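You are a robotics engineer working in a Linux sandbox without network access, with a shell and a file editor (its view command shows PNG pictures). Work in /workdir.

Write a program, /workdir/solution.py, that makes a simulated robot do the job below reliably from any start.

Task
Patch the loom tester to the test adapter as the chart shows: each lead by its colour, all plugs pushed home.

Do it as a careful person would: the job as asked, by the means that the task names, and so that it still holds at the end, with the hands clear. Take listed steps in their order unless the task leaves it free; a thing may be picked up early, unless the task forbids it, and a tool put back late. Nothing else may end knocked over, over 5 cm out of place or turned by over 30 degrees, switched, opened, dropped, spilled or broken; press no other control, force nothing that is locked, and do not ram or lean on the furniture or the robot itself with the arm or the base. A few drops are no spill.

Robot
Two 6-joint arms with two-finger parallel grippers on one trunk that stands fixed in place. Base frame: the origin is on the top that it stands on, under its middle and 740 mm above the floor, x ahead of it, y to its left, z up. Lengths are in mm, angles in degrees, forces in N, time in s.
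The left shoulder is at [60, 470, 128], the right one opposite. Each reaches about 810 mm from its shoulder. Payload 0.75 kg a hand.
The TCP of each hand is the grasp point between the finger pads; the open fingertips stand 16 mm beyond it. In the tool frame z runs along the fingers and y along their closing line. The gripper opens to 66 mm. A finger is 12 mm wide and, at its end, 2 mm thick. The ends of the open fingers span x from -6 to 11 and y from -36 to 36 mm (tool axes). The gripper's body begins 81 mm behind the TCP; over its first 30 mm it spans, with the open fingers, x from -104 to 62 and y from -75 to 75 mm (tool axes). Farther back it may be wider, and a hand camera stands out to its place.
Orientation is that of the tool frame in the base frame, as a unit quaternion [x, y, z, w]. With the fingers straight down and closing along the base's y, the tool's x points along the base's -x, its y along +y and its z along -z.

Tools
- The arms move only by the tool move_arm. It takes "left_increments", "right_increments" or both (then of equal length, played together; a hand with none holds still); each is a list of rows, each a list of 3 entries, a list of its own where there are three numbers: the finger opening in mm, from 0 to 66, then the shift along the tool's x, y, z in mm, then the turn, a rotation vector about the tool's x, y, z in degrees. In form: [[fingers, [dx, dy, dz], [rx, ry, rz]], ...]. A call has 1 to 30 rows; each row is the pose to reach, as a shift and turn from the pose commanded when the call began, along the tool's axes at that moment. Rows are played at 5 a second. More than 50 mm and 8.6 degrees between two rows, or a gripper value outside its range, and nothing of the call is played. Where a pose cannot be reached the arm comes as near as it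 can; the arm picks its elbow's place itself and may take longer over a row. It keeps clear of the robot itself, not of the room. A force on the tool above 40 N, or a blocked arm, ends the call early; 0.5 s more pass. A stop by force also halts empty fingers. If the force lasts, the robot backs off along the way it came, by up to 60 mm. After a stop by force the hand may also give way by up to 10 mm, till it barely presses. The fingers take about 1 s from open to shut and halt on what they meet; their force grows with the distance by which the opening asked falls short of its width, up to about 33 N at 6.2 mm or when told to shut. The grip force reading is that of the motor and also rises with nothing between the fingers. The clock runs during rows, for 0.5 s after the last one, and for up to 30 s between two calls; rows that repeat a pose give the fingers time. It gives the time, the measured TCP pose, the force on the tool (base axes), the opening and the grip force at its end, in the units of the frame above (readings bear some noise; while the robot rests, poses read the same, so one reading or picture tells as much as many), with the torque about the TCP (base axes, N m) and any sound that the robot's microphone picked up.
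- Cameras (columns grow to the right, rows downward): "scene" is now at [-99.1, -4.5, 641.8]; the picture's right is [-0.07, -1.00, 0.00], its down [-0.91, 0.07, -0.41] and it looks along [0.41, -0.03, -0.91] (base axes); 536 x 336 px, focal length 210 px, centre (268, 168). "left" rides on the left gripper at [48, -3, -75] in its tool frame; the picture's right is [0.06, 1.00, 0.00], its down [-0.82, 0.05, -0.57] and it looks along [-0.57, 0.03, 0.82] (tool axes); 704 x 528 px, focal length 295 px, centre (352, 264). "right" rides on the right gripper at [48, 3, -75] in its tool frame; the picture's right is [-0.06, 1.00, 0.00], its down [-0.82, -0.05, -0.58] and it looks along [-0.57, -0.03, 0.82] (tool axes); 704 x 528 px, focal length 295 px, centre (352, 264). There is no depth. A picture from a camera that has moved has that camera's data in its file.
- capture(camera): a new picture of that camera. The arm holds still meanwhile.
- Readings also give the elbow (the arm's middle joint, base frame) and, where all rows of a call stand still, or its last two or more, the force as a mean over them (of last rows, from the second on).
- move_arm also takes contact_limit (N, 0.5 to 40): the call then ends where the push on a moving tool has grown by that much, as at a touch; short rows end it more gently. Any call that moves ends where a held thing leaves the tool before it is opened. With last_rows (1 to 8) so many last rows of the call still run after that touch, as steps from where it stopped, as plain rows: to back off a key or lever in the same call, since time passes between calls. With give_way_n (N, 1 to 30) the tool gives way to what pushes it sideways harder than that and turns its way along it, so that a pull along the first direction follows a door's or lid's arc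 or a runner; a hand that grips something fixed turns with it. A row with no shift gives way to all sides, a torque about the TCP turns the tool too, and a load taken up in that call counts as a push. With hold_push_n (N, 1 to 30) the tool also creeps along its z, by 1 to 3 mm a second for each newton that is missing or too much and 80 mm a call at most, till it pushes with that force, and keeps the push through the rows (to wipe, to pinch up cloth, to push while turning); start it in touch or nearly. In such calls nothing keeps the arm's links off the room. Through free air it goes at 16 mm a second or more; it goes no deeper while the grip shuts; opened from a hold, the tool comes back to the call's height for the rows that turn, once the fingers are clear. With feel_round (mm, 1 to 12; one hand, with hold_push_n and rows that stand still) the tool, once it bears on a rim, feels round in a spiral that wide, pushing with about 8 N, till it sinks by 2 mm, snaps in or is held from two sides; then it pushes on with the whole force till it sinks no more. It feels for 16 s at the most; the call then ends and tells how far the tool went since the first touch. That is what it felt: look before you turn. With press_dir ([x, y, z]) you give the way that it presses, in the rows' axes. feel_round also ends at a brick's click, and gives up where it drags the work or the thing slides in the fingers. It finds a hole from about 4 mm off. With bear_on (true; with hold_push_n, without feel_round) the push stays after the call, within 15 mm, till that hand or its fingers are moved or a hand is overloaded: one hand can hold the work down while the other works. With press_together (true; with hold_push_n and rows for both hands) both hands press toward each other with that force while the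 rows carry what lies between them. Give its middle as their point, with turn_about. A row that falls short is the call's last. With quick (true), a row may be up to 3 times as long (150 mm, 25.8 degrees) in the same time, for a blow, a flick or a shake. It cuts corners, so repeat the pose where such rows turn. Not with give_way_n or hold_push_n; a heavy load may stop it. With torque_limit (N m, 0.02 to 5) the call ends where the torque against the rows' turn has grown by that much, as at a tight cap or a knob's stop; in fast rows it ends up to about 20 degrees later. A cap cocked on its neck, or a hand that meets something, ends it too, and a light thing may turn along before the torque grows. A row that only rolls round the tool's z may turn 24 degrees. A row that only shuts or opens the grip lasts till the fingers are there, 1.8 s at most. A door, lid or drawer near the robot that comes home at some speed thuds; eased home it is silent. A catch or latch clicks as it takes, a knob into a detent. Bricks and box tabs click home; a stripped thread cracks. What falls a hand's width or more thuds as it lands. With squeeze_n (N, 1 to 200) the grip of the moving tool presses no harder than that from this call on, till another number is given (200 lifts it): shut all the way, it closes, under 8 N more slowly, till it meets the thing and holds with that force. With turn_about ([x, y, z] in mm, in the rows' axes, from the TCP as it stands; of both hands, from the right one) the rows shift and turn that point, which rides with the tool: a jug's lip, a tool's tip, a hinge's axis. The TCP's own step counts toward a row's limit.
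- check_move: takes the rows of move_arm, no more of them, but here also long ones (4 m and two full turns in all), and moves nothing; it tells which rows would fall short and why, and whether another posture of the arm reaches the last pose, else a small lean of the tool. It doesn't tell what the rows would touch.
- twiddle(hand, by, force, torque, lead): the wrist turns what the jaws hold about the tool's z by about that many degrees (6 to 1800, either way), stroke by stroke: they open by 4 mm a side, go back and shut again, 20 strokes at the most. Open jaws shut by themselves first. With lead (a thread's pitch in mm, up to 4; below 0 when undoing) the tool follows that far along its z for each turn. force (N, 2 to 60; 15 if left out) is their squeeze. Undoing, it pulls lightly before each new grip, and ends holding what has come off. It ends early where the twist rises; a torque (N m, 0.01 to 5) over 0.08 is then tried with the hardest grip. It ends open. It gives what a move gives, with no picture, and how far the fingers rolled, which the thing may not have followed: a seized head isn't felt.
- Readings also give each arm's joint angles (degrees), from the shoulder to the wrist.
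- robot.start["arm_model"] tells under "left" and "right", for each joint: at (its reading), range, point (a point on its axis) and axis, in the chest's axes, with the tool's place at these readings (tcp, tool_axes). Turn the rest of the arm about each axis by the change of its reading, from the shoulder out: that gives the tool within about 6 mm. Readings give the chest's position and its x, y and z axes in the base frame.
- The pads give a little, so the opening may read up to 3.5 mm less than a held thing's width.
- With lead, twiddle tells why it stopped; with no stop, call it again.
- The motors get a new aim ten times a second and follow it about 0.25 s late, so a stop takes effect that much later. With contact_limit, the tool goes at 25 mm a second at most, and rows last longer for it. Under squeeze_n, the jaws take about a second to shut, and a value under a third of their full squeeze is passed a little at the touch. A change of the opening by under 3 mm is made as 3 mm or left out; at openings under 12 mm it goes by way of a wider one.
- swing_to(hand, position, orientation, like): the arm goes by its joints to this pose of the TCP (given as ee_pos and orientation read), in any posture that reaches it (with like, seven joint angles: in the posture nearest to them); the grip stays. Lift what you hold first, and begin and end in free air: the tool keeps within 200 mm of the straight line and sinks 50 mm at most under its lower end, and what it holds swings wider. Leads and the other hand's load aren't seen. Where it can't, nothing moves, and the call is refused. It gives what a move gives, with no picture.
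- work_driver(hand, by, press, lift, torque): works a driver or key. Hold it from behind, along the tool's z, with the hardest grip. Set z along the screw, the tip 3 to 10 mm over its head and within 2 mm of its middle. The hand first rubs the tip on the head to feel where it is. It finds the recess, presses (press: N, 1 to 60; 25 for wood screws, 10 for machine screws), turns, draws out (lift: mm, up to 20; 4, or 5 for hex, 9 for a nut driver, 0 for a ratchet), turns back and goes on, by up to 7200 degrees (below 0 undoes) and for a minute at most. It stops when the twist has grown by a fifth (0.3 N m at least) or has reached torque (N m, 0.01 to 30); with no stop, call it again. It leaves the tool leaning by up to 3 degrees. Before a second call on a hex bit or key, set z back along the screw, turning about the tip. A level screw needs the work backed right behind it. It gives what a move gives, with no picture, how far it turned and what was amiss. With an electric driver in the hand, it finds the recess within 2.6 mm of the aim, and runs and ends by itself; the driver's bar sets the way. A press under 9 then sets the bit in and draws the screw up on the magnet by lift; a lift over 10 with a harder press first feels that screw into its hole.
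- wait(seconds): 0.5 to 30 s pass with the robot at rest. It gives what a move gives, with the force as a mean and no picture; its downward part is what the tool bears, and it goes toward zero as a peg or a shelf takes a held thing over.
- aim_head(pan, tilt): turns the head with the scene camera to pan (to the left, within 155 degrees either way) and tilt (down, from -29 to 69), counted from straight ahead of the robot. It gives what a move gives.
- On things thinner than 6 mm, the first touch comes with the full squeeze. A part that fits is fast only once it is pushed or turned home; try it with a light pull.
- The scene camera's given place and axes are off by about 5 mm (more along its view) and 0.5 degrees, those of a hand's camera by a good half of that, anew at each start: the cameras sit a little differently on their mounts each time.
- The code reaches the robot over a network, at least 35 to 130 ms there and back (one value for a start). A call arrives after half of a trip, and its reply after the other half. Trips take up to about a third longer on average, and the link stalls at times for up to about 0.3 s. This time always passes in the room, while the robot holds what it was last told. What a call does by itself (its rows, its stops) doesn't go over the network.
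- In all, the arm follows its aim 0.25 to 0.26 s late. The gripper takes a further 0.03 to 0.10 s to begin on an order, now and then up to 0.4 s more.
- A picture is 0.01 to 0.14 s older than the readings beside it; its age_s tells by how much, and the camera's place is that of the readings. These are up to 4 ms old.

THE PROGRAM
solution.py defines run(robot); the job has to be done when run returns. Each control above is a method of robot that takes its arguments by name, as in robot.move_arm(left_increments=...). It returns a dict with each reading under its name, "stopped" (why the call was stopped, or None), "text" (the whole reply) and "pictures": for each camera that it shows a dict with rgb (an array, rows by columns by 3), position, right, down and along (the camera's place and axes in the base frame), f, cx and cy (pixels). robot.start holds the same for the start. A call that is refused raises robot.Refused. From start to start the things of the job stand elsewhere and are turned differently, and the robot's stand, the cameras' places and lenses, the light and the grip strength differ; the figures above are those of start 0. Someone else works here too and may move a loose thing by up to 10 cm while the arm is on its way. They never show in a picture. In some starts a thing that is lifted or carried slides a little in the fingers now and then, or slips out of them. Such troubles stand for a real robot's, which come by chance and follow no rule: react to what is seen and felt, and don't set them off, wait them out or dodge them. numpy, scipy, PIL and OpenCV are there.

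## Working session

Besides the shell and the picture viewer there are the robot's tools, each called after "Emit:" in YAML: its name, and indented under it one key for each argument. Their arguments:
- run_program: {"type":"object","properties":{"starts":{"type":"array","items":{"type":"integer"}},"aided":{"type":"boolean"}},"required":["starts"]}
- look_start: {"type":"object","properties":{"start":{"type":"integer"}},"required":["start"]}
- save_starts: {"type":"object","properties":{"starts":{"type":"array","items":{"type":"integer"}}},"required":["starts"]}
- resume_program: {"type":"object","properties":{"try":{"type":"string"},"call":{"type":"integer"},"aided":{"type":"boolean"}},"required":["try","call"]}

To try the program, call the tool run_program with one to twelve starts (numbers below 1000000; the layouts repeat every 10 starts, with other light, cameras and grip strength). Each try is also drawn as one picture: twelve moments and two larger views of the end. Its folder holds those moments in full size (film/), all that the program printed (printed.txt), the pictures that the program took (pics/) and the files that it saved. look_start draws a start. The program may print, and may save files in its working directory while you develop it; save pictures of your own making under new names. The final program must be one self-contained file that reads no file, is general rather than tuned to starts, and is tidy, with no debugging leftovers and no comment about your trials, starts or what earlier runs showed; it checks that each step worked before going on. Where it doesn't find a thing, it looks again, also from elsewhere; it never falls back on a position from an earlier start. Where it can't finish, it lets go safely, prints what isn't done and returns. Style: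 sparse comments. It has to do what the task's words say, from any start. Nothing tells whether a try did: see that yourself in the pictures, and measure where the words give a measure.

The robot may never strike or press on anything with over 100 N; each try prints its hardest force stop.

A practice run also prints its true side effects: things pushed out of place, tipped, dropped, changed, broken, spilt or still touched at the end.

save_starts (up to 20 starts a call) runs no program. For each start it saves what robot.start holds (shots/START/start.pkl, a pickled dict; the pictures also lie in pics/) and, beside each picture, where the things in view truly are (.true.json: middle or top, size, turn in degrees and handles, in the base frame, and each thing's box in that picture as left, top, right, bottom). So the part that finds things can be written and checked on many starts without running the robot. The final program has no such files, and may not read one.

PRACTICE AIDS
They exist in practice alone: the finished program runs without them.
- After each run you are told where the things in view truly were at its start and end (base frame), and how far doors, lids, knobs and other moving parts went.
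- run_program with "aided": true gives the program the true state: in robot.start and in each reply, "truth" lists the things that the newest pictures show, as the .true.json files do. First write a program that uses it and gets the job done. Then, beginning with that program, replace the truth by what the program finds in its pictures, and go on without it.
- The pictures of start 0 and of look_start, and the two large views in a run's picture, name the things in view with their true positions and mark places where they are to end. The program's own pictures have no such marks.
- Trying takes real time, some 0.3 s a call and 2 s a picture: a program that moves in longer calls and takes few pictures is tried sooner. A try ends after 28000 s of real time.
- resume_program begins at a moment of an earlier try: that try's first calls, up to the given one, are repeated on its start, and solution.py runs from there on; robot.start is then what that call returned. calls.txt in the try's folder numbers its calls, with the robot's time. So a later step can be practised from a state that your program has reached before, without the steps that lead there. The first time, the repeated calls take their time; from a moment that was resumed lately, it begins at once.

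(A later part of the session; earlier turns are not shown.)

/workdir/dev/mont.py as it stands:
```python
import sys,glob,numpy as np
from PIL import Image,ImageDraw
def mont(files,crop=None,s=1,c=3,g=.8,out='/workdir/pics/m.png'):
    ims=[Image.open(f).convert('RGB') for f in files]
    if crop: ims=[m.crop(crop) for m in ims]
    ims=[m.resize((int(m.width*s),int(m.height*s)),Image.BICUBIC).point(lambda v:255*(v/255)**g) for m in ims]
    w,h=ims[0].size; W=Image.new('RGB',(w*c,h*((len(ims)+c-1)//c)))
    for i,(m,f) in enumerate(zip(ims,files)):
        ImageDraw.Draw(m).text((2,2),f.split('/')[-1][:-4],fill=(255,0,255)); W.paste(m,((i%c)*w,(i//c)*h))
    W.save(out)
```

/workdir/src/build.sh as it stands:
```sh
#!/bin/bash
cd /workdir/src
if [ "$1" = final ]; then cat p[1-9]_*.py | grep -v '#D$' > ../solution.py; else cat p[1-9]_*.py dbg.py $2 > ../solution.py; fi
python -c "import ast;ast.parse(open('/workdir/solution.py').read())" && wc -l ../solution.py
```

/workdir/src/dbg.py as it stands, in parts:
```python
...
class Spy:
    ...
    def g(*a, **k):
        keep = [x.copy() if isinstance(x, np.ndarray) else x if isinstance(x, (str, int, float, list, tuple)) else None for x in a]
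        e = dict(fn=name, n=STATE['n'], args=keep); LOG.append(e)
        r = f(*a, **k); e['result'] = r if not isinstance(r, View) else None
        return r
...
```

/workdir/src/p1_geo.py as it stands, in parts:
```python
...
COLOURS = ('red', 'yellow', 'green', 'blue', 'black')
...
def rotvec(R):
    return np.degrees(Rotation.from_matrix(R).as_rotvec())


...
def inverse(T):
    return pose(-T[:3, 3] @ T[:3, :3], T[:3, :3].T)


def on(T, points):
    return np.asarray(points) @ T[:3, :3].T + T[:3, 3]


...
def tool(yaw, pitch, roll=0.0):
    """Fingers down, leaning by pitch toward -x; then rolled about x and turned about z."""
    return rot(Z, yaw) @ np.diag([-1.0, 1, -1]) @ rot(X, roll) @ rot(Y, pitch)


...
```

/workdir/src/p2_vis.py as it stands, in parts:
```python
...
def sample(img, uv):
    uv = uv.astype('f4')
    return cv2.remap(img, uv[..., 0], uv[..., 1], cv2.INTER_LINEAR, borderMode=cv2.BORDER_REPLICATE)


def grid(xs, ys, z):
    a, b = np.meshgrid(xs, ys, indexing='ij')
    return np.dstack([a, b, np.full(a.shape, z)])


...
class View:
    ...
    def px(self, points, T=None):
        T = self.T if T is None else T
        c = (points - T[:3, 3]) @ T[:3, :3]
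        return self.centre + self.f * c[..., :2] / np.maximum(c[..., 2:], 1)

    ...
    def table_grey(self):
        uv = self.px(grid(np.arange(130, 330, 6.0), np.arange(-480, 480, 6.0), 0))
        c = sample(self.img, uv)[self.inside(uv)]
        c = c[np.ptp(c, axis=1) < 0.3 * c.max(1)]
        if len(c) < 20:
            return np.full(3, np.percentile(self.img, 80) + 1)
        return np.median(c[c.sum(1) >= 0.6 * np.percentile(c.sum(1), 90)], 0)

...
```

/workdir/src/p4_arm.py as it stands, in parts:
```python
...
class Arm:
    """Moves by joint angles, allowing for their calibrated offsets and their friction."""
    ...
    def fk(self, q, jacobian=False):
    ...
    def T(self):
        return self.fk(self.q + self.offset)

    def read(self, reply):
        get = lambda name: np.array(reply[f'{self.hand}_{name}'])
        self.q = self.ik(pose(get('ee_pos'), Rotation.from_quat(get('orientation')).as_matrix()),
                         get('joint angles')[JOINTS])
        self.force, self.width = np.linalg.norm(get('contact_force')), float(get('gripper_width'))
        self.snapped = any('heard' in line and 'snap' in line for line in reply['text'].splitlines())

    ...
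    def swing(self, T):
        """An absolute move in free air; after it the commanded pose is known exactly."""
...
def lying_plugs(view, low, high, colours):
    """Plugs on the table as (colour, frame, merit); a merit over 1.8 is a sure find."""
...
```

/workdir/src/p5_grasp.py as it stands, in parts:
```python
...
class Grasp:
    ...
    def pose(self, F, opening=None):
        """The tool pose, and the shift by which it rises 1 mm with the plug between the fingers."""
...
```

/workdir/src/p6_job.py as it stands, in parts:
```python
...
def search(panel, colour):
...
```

```bash
cd /workdir; head -90 runs/009_start0/printed.txt | cut -c1-330; wc -l src/*.py
```

```text
Chart: A red 2, B yellow 4, C green 1, D blue 5, E black 3
[16] calib [ -0.   -0.4   0.4   1.6  -0.6  -3.6   4.7  -1.1  -4.8   0.1  -0.1  -0.2 108.  179.   -0.4] 2 (3 3 5 4 4) 0.24 [1.4 1.4 1.8 2.4] [ 0.7 -0.5 -0.4  1.3  0.1 -0.5 -0.4 -0.3]
[18] calib [  0.   -0.4   0.4   1.6  -0.6  -3.6   4.7  -1.   -4.9   0.2  -0.1  -0.2 108.3 178.4  -0.3] 3 (4 4 6 5 5) 0.24 [1.5 1.6 1.7 2.5] [ 0.9 -0.6 -0.3  1.2 -0.  -0.4 -0.6 -0.5]
[18] labels 12345 0.89
[18] plugs {red:(118.81 158.17 98.04 2.22) yellow:(147.35 243.25 87.57 2.25) green:(205.27 209.53 76.61 2.11) blue:(305.08 235.18 91.25 2.21) black:(162.95 352.49 98.12 2.21)}
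[18] plugs {red:(119.23 158.01 98.93 2.24) yellow:(147.44 242.90 87.42 2.24) green:(205.28 209.08 76.71 2.15) blue:(305.10 235.57 90.89 2.24) black:(162.74 352.29 98.45 2.15)}
[18] plugs {green:(205.41 210.04 77.56 2.12) blue:(304.82 236.47 91.28 2.17) black:(162.19 352.76 98.43 2.19)}
[18] plugs {green:(205.64 209.71 77.31 2.11) blue:(305.29 235.20 91.30 2.25)}
[18] plugs {red:(119.43 157.96 99.45 2.20) yellow:(147.66 243.24 87.72 2.19) green:(205.77 209.81 77.32 2.27) black:(162.56 352.51 98.37 2.24)}
[18] plugs {red:(119.14 158.10 98.84 2.19) yellow:(147.66 242.89 87.38 2.25) green:(205.29 209.66 76.71 2.14) blue:(304.96 235.16 90.94 2.18) black:(162.43 352.83 98.20 2.18)}
[29] calib [   0.    -0.1   -0.    -3.9    1.8   -0.6   -1.3    0.8   -0.1   -0.1   -0.3    0.   110.8 -183.1   -1.1] 1 (4 4 5 3 4) 0.19 [1.3 1.4 1.6 2. ] [-0.2 -0.1  0.2 -0.1 -0.7 -0.4  0.3  0.6]
[34] calib [   0.     0.2   -0.2   -3.9    1.9   -0.7   -1.3    1.    -0.    -0.    -0.3    0.   110.8 -183.8   -1.1] 3 (5 5 6 3 4) 0.23 [1.3 1.4 1.5 2.1] [-0.3  0.1 -0.  -0.3 -0.7 -0.1  0.5  0.3]
[34] labels ABCDE 0.93
[34] plugs {red:(203.93 -432.43 -92.71 1.86) yellow:(127.01 -355.30 -93.42 2.21) green:(158.38 -386.01 -99.92 2.20) black:(247.88 -244.28 -83.04 2.18)}
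[34] plugs {red:(203.34 -433.15 -92.87 2.25) yellow:(126.52 -355.88 -93.78 2.16) green:(157.83 -386.50 -99.70 2.05) blue:(316.43 -366.97 -89.92 2.15) black:(247.35 -243.87 -83.30 1.87)}
[34] plugs {yellow:(126.90 -355.44 -93.51 2.14) green:(157.98 -386.23 -100.18 2.11) blue:(316.64 -366.52 -89.34 2.15) black:(247.77 -244.34 -83.17 2.24)}
[34] plugs {red:(203.58 -433.17 -93.05 1.97) blue:(316.60 -367.17 -90.47 2.30) black:(247.76 -243.92 -83.20 2.09)}
[34] plugs {red:(203.74 -433.19 -92.56 2.10) yellow:(126.81 -355.92 -93.90 1.94) green:(158.01 -386.54 -100.14 2.09) blue:(316.50 -366.95 -89.80 2.08) black:(247.96 -244.15 -83.27 2.12)}
[34] plugs {yellow:(127.12 -355.95 -93.31 2.02) green:(157.71 -390.09 -99.93 1.97) black:(247.72 -245.14 -83.28 2.36)}
[34] plugs {}
[35] options ((-16.60 0 red) (0.98 1 yellow) (2.54 1 green) (4.84 0 green))
[35] === next left red ()
[37] plugs {red:(118.31 158.06 98.28 2.26) yellow:(146.42 242.87 87.35 2.24) green:(205.10 210.14 78.37 2.00)}
[38] grasp {pitch:30 roll:29 skew:0 along:1 opening:17 floor:0 for_plugging:True cost:7.55} 77.49 4.47 39.90
[43] settle 3 0.55
[44] near [ 1.5 -0.3  0.7 -0.6 -0.1  1.8] 0.86
      truth [121.0, 160.0, 7.0] 90
[49] settle 4 0.75
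[50] down [1.2 0.2 0.3 0.3 0.3 0.2]
[53] shut [ 0.5 -0.5  0.8  0.   0.1 -0.1] 11.40
      truth [122.0, 160.0, 7.0] 90
[56] settle 0 0.99
[57] inhand [ 1.   0.1 -0.7] [-0.  -0.4 -1.9] 0.66
      truth [156.0, 140.0, 45.0] 91
[57] inhand free (([ 1.3 -0.  -2.6] [-0.  -1.3 -2. ] 0.77))
[57] inhand wide [ 1.3 -0.  -2.8] [-0.1 -2.1 -1.9] 0.80
red plug, left side: the plug sits badly in the fingers
[64] options ((0.98 1 yellow) (2.54 1 green) (4.83 0 green) (6.90 1 black))
[64] === next right yellow ()
[67] plugs {red:(200.47 -398.72 -84.44 2.29) yellow:(130.97 -349.12 -106.92 2.39) green:(158.13 -386.36 -100.22 2.33)}
[68] grasp {pitch:0 roll:0 skew:0 along:-3 opening:17 floor:3.50 for_plugging:False cost:27.00} 32.95 10.59 4.93
[70] settle 0 1.28
[71] near [ 0.1  0.3 -0.   0.1 -0.  -0.1] 0.75
      truth [133.0, -345.0, 7.0] 90
[73] settle 1 0.40
[74] down [-0.2  0.3 -0.1 -0.   0.   0.1]
[77] shut [-0.2  0.6  2.   0.3 -0.5  0.1] 11.40
      truth [133.0, -346.0, 7.0] 90
[77] place (60.58 0 10)
[81] options ((2.56 1 green) (4.83 0 green) (6.90 1 black) (8.76 0 yellow))
[81] === next right green ()
[83] plugs {red:(200.07 -399.29 -85.40 2.31) yellow:(136.77 -351.25 -107.33 2.40) green:(158.18 -387.13 -100.40 2.32)}
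[84] grasp {pitch:10 roll:0 skew:0 along:-3 opening:24 floor:3.50 for_plugging:False cost:25.00} 33.25 12.49 7.80
   [86] move_arm: right hand out of reach, approached as far as the arm can: row 4 (row 4: the arm would meet the robot's body; short by 5.0 mm and 0.0 degrees)
   [87] move_arm: right hand out of reach, approached as far as the arm can: row 1 (row 1: the arm would meet the robot's body; short by 4.0 mm and 0.0 degrees)
   [88] move_arm: right hand out of reach, approached as far as the arm can: row 1 (row 1: the arm would meet the robot's body; short by 4.0 mm and 0.0 degrees)
   [89] move_arm: right hand out of reach, approached as far as the arm can: row 1 (row 1: the arm would meet the robot's body; short by 3.0 mm and 0.0 degrees)
[90] settle 4 5.35
green plug, right side: the right arm does not get to its place
[93] options ((4.83 0 green) (6.90 1 black) (8.66 0 yellow) (10.46 1 blue))
[93] === next left green ()
[96] plugs {red:(231.71 148.36 137.66 2.20) yellow:(149.79 239.52 95.30 2.34) green:(205.74 209.76 77.73 2.27) blue:(305.11 235.54 91.69 2.19) black:(131.53 217.44 5.99 1.50)}
[97] grasp {pitch:30 roll:0 skew:180 along:7 opening:24 floor:3.50 for_plugging:False cost:28.00} 30.82 32.27 2.83
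[100] settle 0 0.89
[101] near [-0.3 -0.9 -0.1  0.3 -0.1 -0. ] 0.81
      truth [207.0, 213.0, 7.0] 88
[106] settle 4 0.41
[107] down [ 0.1 -1.4  1.1  0.1  0.2 -0.2]
[110] shut [ 0.4 -1.2  1.4 -0.2 -0.2  0.1] 11.40
      truth [208.0, 213.0, 7.0] 88
[110] place (6.44 0 -15)
[114] options ((-20.85 0 black) (6.90 1 black) (10.46 1 blue) (12.67 1 red))
[114] === next left black ()
   [115] move_arm: left hand out of reach, approached as far as the arm can: row 7 (row 7: joint 6 at its end (1 is at the shoulder); short by 6.0 mm and 6.0 degrees)
[116] plugs {red:(231.13 149.80 137.14 2.11) yellow:(149.62 239.23 95.48 2.26) green:(221.53 206.96 76.39 2.21)}
black plug, left side: row 1 steps farther than a row can; nothing moved
[119] options ((6.90 1 black) (8.82 0 yellow) (10.46 1 blue) (12.67 1 red))
[119] === next right black ()
[123] plugs {yellow:(140.06 -342.29 -109.37 1.66) black:(248.00 -244.75 -83.23 2.23)}
[124] grasp {pitch:30 roll:0 skew:0 along:-3 opening:24 floor:3.50 for_plugging:False cost:25.00} 29.10 53.09 4.10
[126] settle 0 1.06
[127] near [ 0.1 -0.6 -1.2 -0.  -0.  -0.1] 0.94
      truth [248.0, -238.0, 7.0] 90
[128] settle 0 0.44
[129] down [ 0.1 -0.3  0.3 -0.2  0.1 -0.2]
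[132] shut [-0.1 -0.6 -0.1 -0.1 -0.2  0.2] 11.40
      truth [249.0, -238.0, 7.0] 90
[132] place (4.65 0 15)
[136] options ((-8.39 1 yellow) (7.06 0 yellow) (10.46 1 blue) (12.67 1 red))
[136] === next right yellow ()
   51 src/dbg.py
   95 src/p1_geo.py
  244 src/p2_vis.py
  103 src/p3_chart.py
  214 src/p4_arm.py
  152 src/p5_grasp.py
  475 src/p6_job.py
 1334 total
```

```bash
cd /workdir/dev; ls ../runs/009_start0/pics/*.png | head -40 | xargs -n1 basename | tr '\n' ' '; python -c "
from mont import mont
R='../runs/009_start0/pics/'
mont([R+x+'.png' for x in ('037_left','044_left','057_left','067_right','096_left','123_right')],s=.9,c=3)
"
```

```text
000_left.png 000_right.png 000_scene.png 006_left.png 010_left.png 012_left.png 015_left.png 017_left.png 019_left.png 022_left.png 026_right.png 028_right.png 031_right.png 033_right.png 035_right.png 038_right.png 040_right.png 045_left.png 053_left.png 070_left.png 082_right.png 087_right.png 101_right.png 116_left.png 122_left.png 139_left.png 147_right.png 151_right.png 164_right.png 171_right.png 185_right.png 190_right.png 203_left.png 207_left.png 223_right.png 227_right.png 240_right.png 246_right.png Traceback (most recent call last):
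  File "<string>", line 4, in <module>
    mont([R+x+'.png' for x in ('037_left','044_left','057_left','067_right','096_left','123_right')],s=.9,c=3)
    ~~~~^^^^^^^^^^^^^^^^^^^^^^^^^^^^^^^^^^^^^^^^^^^^^^^^^^^^^^^^^^^^^^^^^^^^^^^^^^^^^^^^^^^^^^^^^^^^^^^^^^^^^^
  File "/workdir/dev/mont.py", line 4, in mont
    ims=[Image.open(f).convert('RGB') for f in files]
         ~~~~~~~~~~^^^
    fp = builtins.open(filename, "rb")
FileNotFoundError: [Errno 2] No such file or directory: '../runs/009_start0/pics/037_left.png'
```

View /workdir/pics/m.png

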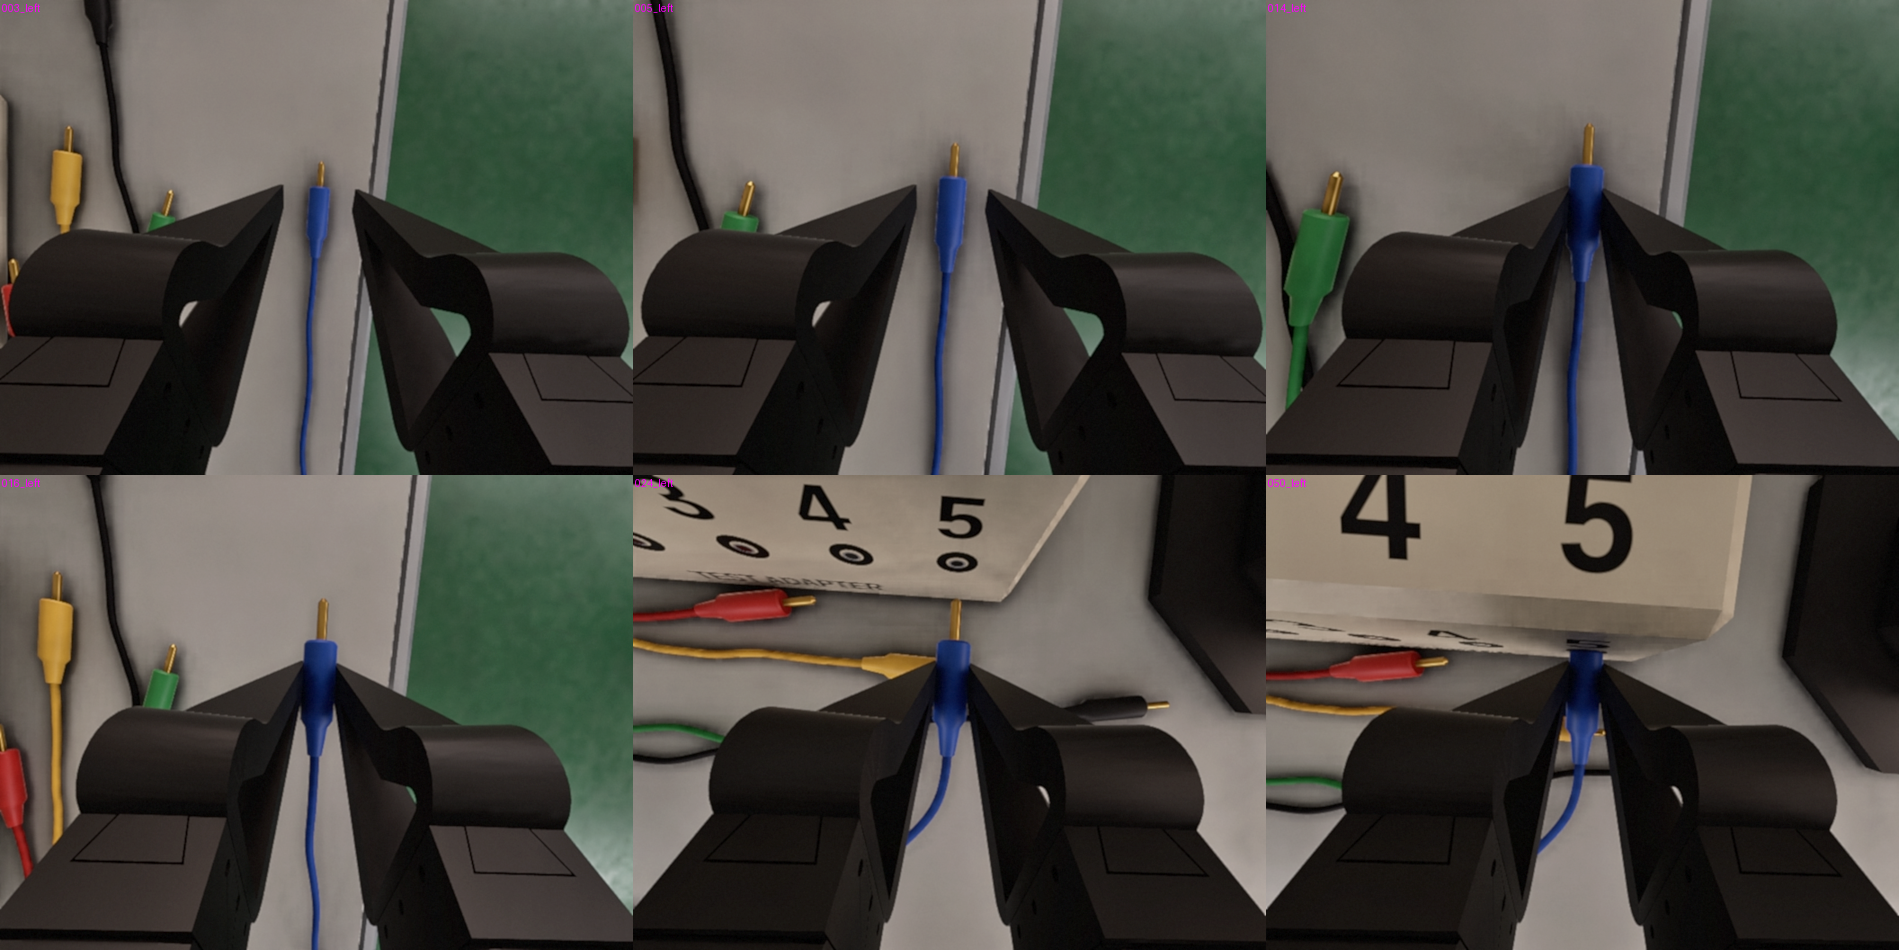

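```bash
cd /workdir/dev; python -c "
from mont import mont
R='../runs/009_start0/pics/'
mont([R+x+'.png' for x in ('045_left','053_left','070_left','082_right','116_left','147_right')],s=.9,c=3)
"; sed -n 1,12p ../runs/009_start0/calls.txt | cut -c1-200
```

```text
1 2.0 s swing_to
2 3.5 s swing_to
3 5.6 s swing_to
4 6.6 s move_arm
5 6.6 s capture
6 8.9 s swing_to
7 11.2 s move_arm
8 11.3 s capture
9 13.7 s move_arm
10 13.8 s capture
11 18.6 s move_arm
12 18.6 s capture
```

View /workdir/pics/m.png

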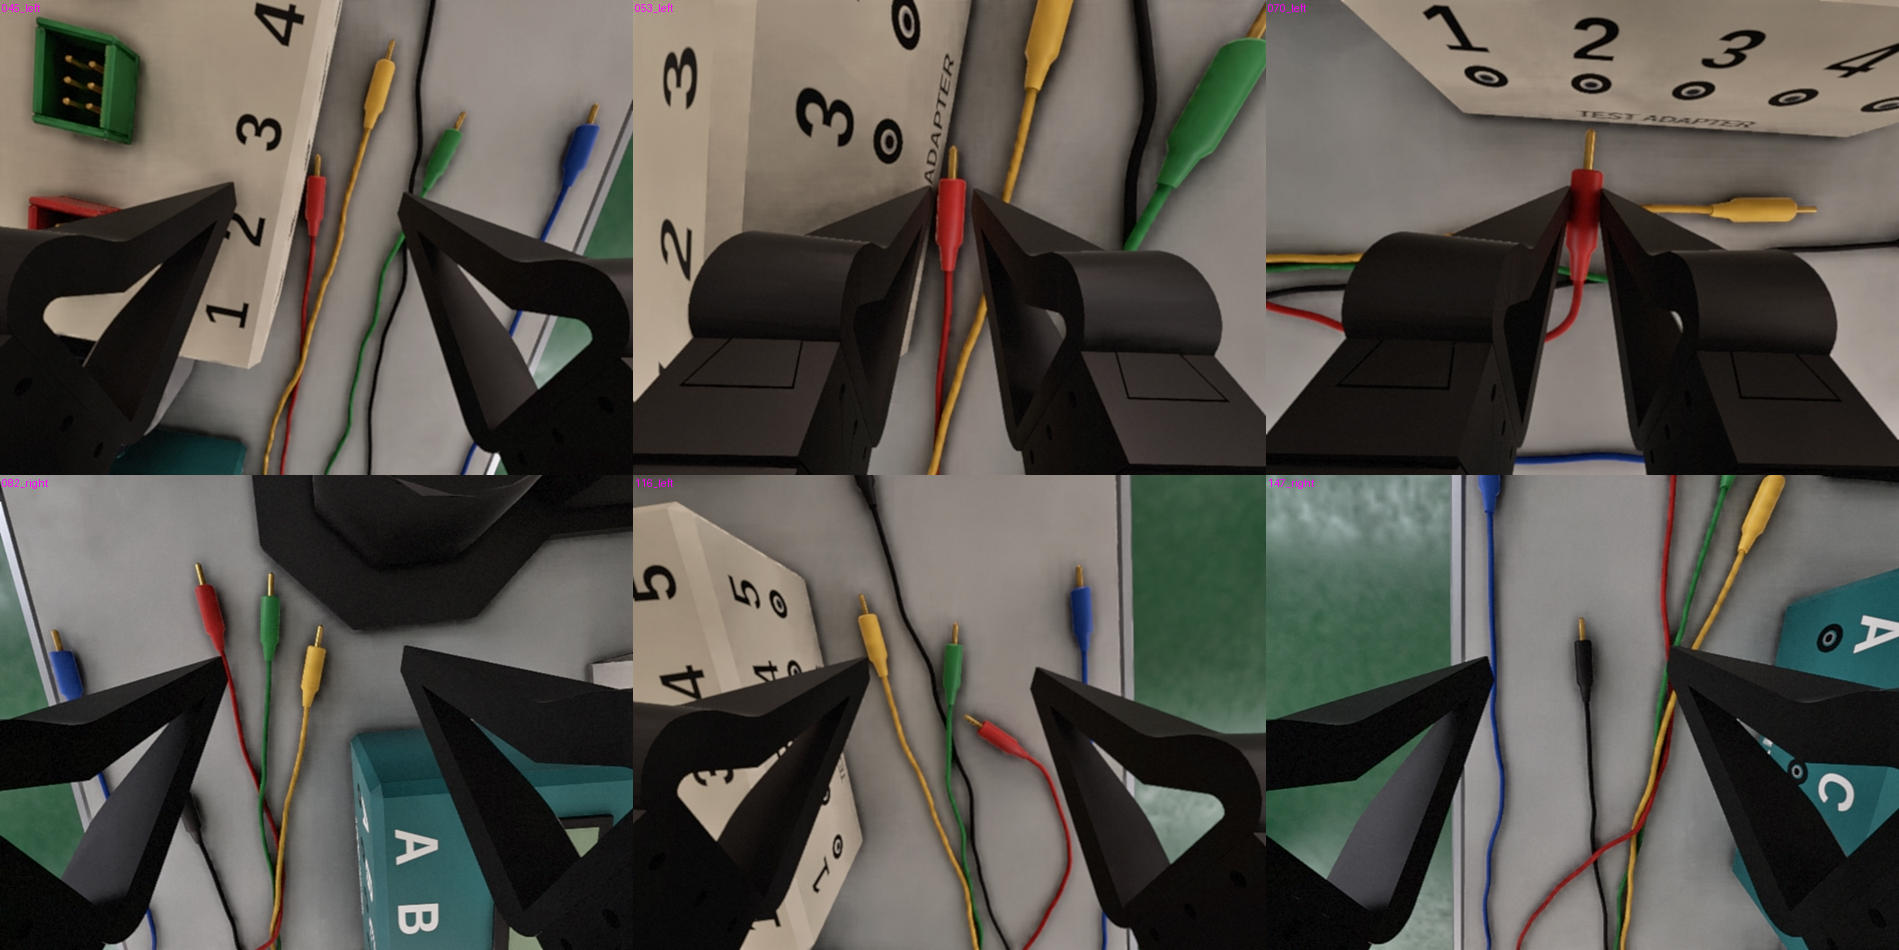

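```bash
cd /workdir/dev; cat > ld.py <<'E'
import pickle,time,glob,json,sys,os
from PIL import Image
def note(*a): pass
for f in sorted(glob.glob('/workdir/src/p[1-9]_*.py')): exec(open(f).read())
np.set_printoptions(suppress=True,linewidth=220,precision=2)
def rundir(r): return glob.glob(f'/workdir/runs/{r}*')[0]
def pics(r): return [f for f in sorted(glob.glob(rundir(r)+'/pics/*.png'),key=lambda f:int(os.path.basename(f).split('_')[0])) if not os.path.basename(f).startswith('000')]
def load(r):
    L=pickle.load(open(rundir(r)+'/log.pkl','rb')); P=iter(pics(r)); out=[]
    for e in L:
        if 'who' in e: e['file']=next(P)
    return L
def view(e):
    v=View.__new__(View); v.img=np.asarray(Image.open(e['file']).convert('RGB')).astype('f4'); v.f=e['f']; v.centre=e['centre']; v.T=e['T']; v.q=e['q']; return v
E
python - <<'E'
exec(open('/workdir/dev/ld.py').read())
for f,r,c in (('082_right',(225,229),(330,365)),('116_left',(215,219),(340,375)),('116_left',(120,124),(280,310)),('147_right',(205,209),(335,370)),('147_right',(300,304),(345,375))):
    im=np.asarray(Image.open(f'/workdir/runs/009_start0/pics/{f}.png').convert('RGB')).astype('f4'); g=np.median(im[100:200,380:420].reshape(-1,3),0)
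    print(f,g,((im[r[0]:r[1],c[0]:c[1]].mean(0)/g).max(1)*100).astype(int))
for s in (4,7,9):
    log,st=pickle.load(open(f'/workdir/runs/006_start{s}/log.pkl','rb'))
    for i in (6,19):
        v=View(log[i][1]); g=v.table_grey()
        for c,F,m in lying_plugs(v,(80,v.T[1,3]-260),(370,v.T[1,3]+260),COLOURS):
            if m>1.8 and c in('black','green'):
                uv=v.px(on(F,grid(np.arange(-12,8.),np.arange(-12,12.1,1),0))); print(s,c,g.round(),((sample(v.img,uv).mean(0)/g).max(1)*100).astype(int))
                if c=='black':
                    uv=v.px(on(F,grid(np.arange(-40,-35.),np.arange(-6,6.1,1),-4.5))); print('     cable',((sample(v.img,uv).mean(0)/g).max(1)*100).astype(int))
E
```

```text
082_right [15. 14. 13.] [ 515  488  459  435  428  546  963 1340 1381 1373 1356 1330 1293 1253 1218 1180 1121 1076 1020  983  953  938  903  866  850  791  471  193  141  155  166  187  208  231  262]
116_left [124. 115. 108.] [30 27 26 24 24 32 42 45 45 46 48 48 51 53 56 60 64 68 74 80 87 87 83 80 74 53 40 41 44 49 55 62 69 75 81]
116_left [124. 115. 108.] [ 75  71  67  64  59  55  52  52  48  32  11   3   5   7  17  41  61  68  69  72  76  80  84  87  89  91  94  96  99 100]
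147_right [123. 119. 118.] [82 78 75 69 63 58 55 53 50 24 12 19 21 18 13 11 11  9  6  5  6  5  2  3  3  4  4 13 27 20 20 25 27 30 34]
147_right [123. 119. 118.] [99 98 96 94 89 86 82 77 75 73 73 65 30  9  6  3  6 25 41 44 46 48 52 57 62 68 72 76 79 82]
4 green [107. 111. 111.] [85 76 66 60 56 57 73 78 93 86 74 68 63 57 52 46 42 38 37 53 58 61 64 72 79]
4 green [118. 123. 122.] [ 67  61  56  52  50  57  52  59  65  71  77  83  88  93  98 105 109  95  86  62  50  55  62  70  77]
4 black [118. 123. 122.] [66 60 54 51 47 44  6  4  4  4  6  7  9 11 15 24 43 42 15 21 22 32 47 60 75]
     cable [56 54 53 47  2  4  9 17 63 64 66 71 72]
7 green [154. 150. 145.] [61 56 49 44 41 41 58 66 72 64 60 59 57 55 56 58 58 55 56 76 74 77 82 88 92]
7 black [154. 150. 145.] [85 76 67 61 57 54 17 19 31 20 11  9  9  9  9  9  7  4 20 89 87 88 91 94 96]
     cable [47 39 34 30 26  7  5  5 14 71 74 75 82]
7 green [135. 130. 124.] [ 72  67  59  53  48  42  44  49  56  62  66  69  71  73  78  82  89 111 110  82  66  68  71  77  83]
9 green [137. 126. 113.] [76 67 56 48 43 44 54 61 67 67 63 60 59 56 53 50 48 44 47 61 67 69 73 78 81]
9 black [137. 126. 113.] [86 79 72 67 64 56 30 17 15 10  8  8  8  8  7  6  5  5 21 50 60 63 68 73 78]
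     cable [53 49 47 40 21  5  4 19 49 60 63 68 73]
9 black [159. 146. 131.] [67 60 54 50 45 40 18  7  8 10 11 11 12 12 13 15 21 17 20 47 51 55 61 69 76]
     cable [70 69 66 55 14  8 10 23 60 68 71 76 81]
```

```bash
cd /workdir/src; cat > x_probe.py <<'E'
def run(robot):
    a=Arm(robot,'right'); a.swing(pose([200,-340,130],tool(90,25))); back=inverse(a.fk(a.aim))
    def chk(Ts,w=20):
        return robot.check_move(right_increments=[[w,D[:3,3].tolist(),rotvec(D[:3,:3]).tolist()] for D in (back@T for T in Ts)])
    r=chk([pose([158,-386,z],tool(80,10)) for z in (100,60,36,16)]+[pose([200,-340,16],tool(90,30))]); print({k:v for k,v in r.items() if k!='pictures'})
    r=chk([pose([200,-340,16],tool(90,30))]); print(r['text'])
    import re
    for pitch,roll in ((30,0),(10,0),(30,15),(30,-15)):
      for z in (16,60,115):
        out=[]
        for y in (-340,-370,-400,-430,-460):
            xs=np.arange(230,85,-5); t=chk([pose([x,y,z],tool(90,pitch,roll)) for x in xs])['text']
            m=re.search(r'rows? (\d+)',t); out.append(int(xs[int(m.group(1))-1]) if m else 0)
        print(pitch,roll,z,out)
    print(t)
E
./build.sh x x_probe.py
```

```text
1349 ../solution.py
```

Emit:
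run_program:
  starts: [0]
  aided: true

```text
start 0: the program ran to its end; ended at 5 s after 63 calls; force stops 0; side effects: none; picture: runs/010_start0/film.png
truly, at the start (base frame, mm): red patch lead middle [161.0, -136.0, 2.0]; red plug middle [208.0, -428.0, 7.0], turned 179.0 degrees; yellow patch lead middle [137.0, -54.0, 3.0]; yellow plug middle [129.0, -352.0, 6.0], turned -2.0 degrees; yellow plug middle [148.0, 245.0, 6.0], turned 178.0 degrees; green patch lead middle [187.0, -85.0, 4.0]; green plug middle [161.0, -382.0, 6.0], turned -9.0 degrees; green plug middle [207.0, 213.0, 7.0], turned 161.0 degrees; blue patch lead middle [313.0, -60.0, 2.0]; blue plug middle [320.0, -359.0, 7.0], turned 0.0 degrees; blue plug middle [306.0, 239.0, 7.0], turned -178.0 degrees; black patch lead middle [206.0, 58.0, 2.0]; black plug middle [248.0, -238.0, 7.0], turned -170.0 degrees; black plug middle [163.0, 354.0, 7.0], turned 8.0 degrees
truly, at the end (base frame, mm): red patch lead middle [161.0, -136.0, 2.0]; red plug middle [208.0, -428.0, 7.0], turned 179.0 degrees; yellow patch lead middle [137.0, -54.0, 3.0]; yellow plug middle [129.0, -352.0, 6.0], turned -2.0 degrees; yellow plug middle [148.0, 245.0, 6.0], turned 178.0 degrees; green patch lead middle [187.0, -85.0, 4.0]; green plug middle [161.0, -382.0, 6.0], turned -9.0 degrees; green plug middle [207.0, 213.0, 7.0], turned 161.0 degrees; blue patch lead middle [313.0, -60.0, 2.0]; blue plug middle [320.0, -359.0, 7.0], turned 0.0 degrees; blue plug middle [306.0, 239.0, 7.0], turned -178.0 degrees; black patch lead middle [206.0, 58.0, 2.0]; black plug middle [248.0, -238.0, 7.0], turned -170.0 degrees; black plug middle [163.0, 354.0, 7.0], turned 8.0 degrees
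, 'size': [13.0, 13.0, 58.0], 'yaw': 179.0, 'tilt': 90, 'foot_top_z': [0.0, 13.0]}, {'name': 'yellow patch lead', 'centre': [137.0, -54.0, 3.0], 'corners': [[147.0, 216.0, 6.0], [147.0, 216.0, 6.0], [130.0, -323.0, 6.0], [130.0, -323.0, 6.0]], 'top_z': 6.0}, {'name': 'yellow plug', 'centre': [129.0, -352.0, 6.0], 'size': [13.0, 13.0, 58.0], 'yaw': -2.0, 'tilt': 90, 'foot_top_z': [-2.0, 14.0]}, {'name': 'yellow plug', 'centre': [148.0, 245.0, 6.0], 'size': [13.0, 13.0, 58.0], 'yaw': 178.0, 'tilt': 90, 'foot_top_z': [-2.0, 14.0]}, {'name': 'green patch lead', 'centre': [187.0, -85.0, 4.0], 'corners': [[201.0, 184.0, 7.0], [166.0, -354.0, 6.0], [166.0, -354.0, 6.0], [201.0, 184.0, 7.0]], 'top_z': 7.0}, {'name': 'green plug', 'centre': [161.0, -382.0, 6.0], 'size': [13.0, 13.0, 58.0], 'yaw': -9.0, 'tilt': 90, 'foot_top_z': [-2.0, 14.0]}, {'name': 'green plug', 'centre': [207.0, 213.0, 7.0], 'size': [13.0, 13.0, 58.0], 'yaw': 161.0, 'tilt': 88, 'foot_top_z': [-2.0, 16.0]}, {'name': 'blue patch lead', 'centre': [313.0, -60.0, 2.0], 'corners': [[307.0, 210.0, 6.0], [307.0, 210.0, 6.0], [319.0, -330.0, 6.0], [319.0, -330.0, 6.0]], 'top_z': 6.0}, {'name': 'blue plug', 'centre': [320.0, -359.0, 7.0], 'size': [13.0, 13.0, 58.0], 'yaw': 0.0, 'tilt': 90, 'foot_top_z': [0.0, 13.0]}, {'name': 'blue plug', 'centre': [306.0, 239.0, 7.0], 'size': [13.0, 13.0, 58.0], 'yaw': -178.0, 'tilt': 90, 'foot_top_z': [0.0, 13.0]}, {'name': 'black patch lead', 'centre': [206.0, 58.0, 2.0], 'corners': [[167.0, 325.0, 6.0], [167.0, 325.0, 6.0], [244.0, -209.0, 6.0], [244.0, -209.0, 6.0]], 'top_z': 6.0}, {'name': 'black plug', 'centre': [248.0, -238.0, 7.0], 'size': [13.0, 13.0, 58.0], 'yaw': -170.0, 'tilt': 90, 'foot_top_z': [0.0, 13.0]}, {'name': 'black plug', 'centre': [163.0, 354.0, 7.0], 'size': [13.0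, 13.0, 58.0], 'yaw': 8.0, 'tilt': 90, 'foot_top_z': [0.0, 13.0]}]}
every row is in reach
30 0 16 [0, 165, 210, 225, 230]
30 0 60 [0, 170, 200, 215, 220]
30 0 115 [0, 0, 120, 150, 160]
10 0 16 [0, 195, 220, 230, 230]
10 0 60 [0, 180, 210, 215, 220]
10 0 115 [0, 0, 120, 145, 155]
30 15 16 [0, 145, 220, 230, 230]
30 15 60 [0, 170, 215, 230, 230]
30 15 115 [0, 0, 130, 150, 175]
30 -15 16 [0, 165, 195, 210, 215]
30 -15 60 [0, 175, 195, 205, 210]
30 -15 115 [0, 0, 110, 140, 155]
right hand would fall short: row 16, 17, 18, 19, 20, 21, 22, 23, 24, 25, 26, 27, 28, 29 (row 16: the arm would meet the robot's body; short by 6.0 mm and 0.0 degrees; no clear posture reaches the last pose from here)
```

```bash
cd /workdir; cut -c1-900 runs/010_start0/printed.txt
```

```text
{'stopped': None, 'text': "right hand would fall short: row 2, 3, 4, 5 (row 2: the arm would meet the robot's body; short by 42.0 mm and 1.0 degrees; another posture of the arm reaches the last pose)", 'right hand would fall short': "row 2, 3, 4, 5 (row 2: the arm would meet the robot's body; short by 42.0 mm and 1.0 degrees; another posture of the arm reaches the last pose)", 'truth': [{'name': 'red patch lead', 'centre': [161.0, -136.0, 2.0], 'corners': [[125.0, 131.0, 6.0], [125.0, 131.0, 6.0], [209.0, -399.0, 6.0], [209.0, -399.0, 6.0]], 'top_z': 6.0}, {'name': 'red plug', 'centre': [208.0, -428.0, 7.0], 'size': [13.0, 13.0, 58.0], 'yaw': 179.0, 'tilt': 90, 'foot_top_z': [0.0, 13.0]}, {'name': 'yellow patch lead', 'centre': [137.0, -54.0, 3.0], 'corners': [[147.0, 216.0, 6.0], [147.0, 216.0, 6.0], [130.0, -323.0, 6.0], [130.0, -323.0, 6.0]], 'top_z': 6.0}, {'name': 'yellow plug', 'ce
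every row is in reach
30 0 16 [0, 165, 210, 225, 230]
30 0 60 [0, 170, 200, 215, 220]
30 0 115 [0, 0, 120, 150, 160]
10 0 16 [0, 195, 220, 230, 230]
10 0 60 [0, 180, 210, 215, 220]
10 0 115 [0, 0, 120, 145, 155]
30 15 16 [0, 145, 220, 230, 230]
30 15 60 [0, 170, 215, 230, 230]
30 15 115 [0, 0, 130, 150, 175]
30 -15 16 [0, 165, 195, 210, 215]
30 -15 60 [0, 175, 195, 205, 210]
30 -15 115 [0, 0, 110, 140, 155]
right hand would fall short: row 16, 17, 18, 19, 20, 21, 22, 23, 24, 25, 26, 27, 28, 29 (row 16: the arm would meet the robot's body; short by 6.0 mm and 0.0 degrees; no clear posture reaches the last pose from here)
```

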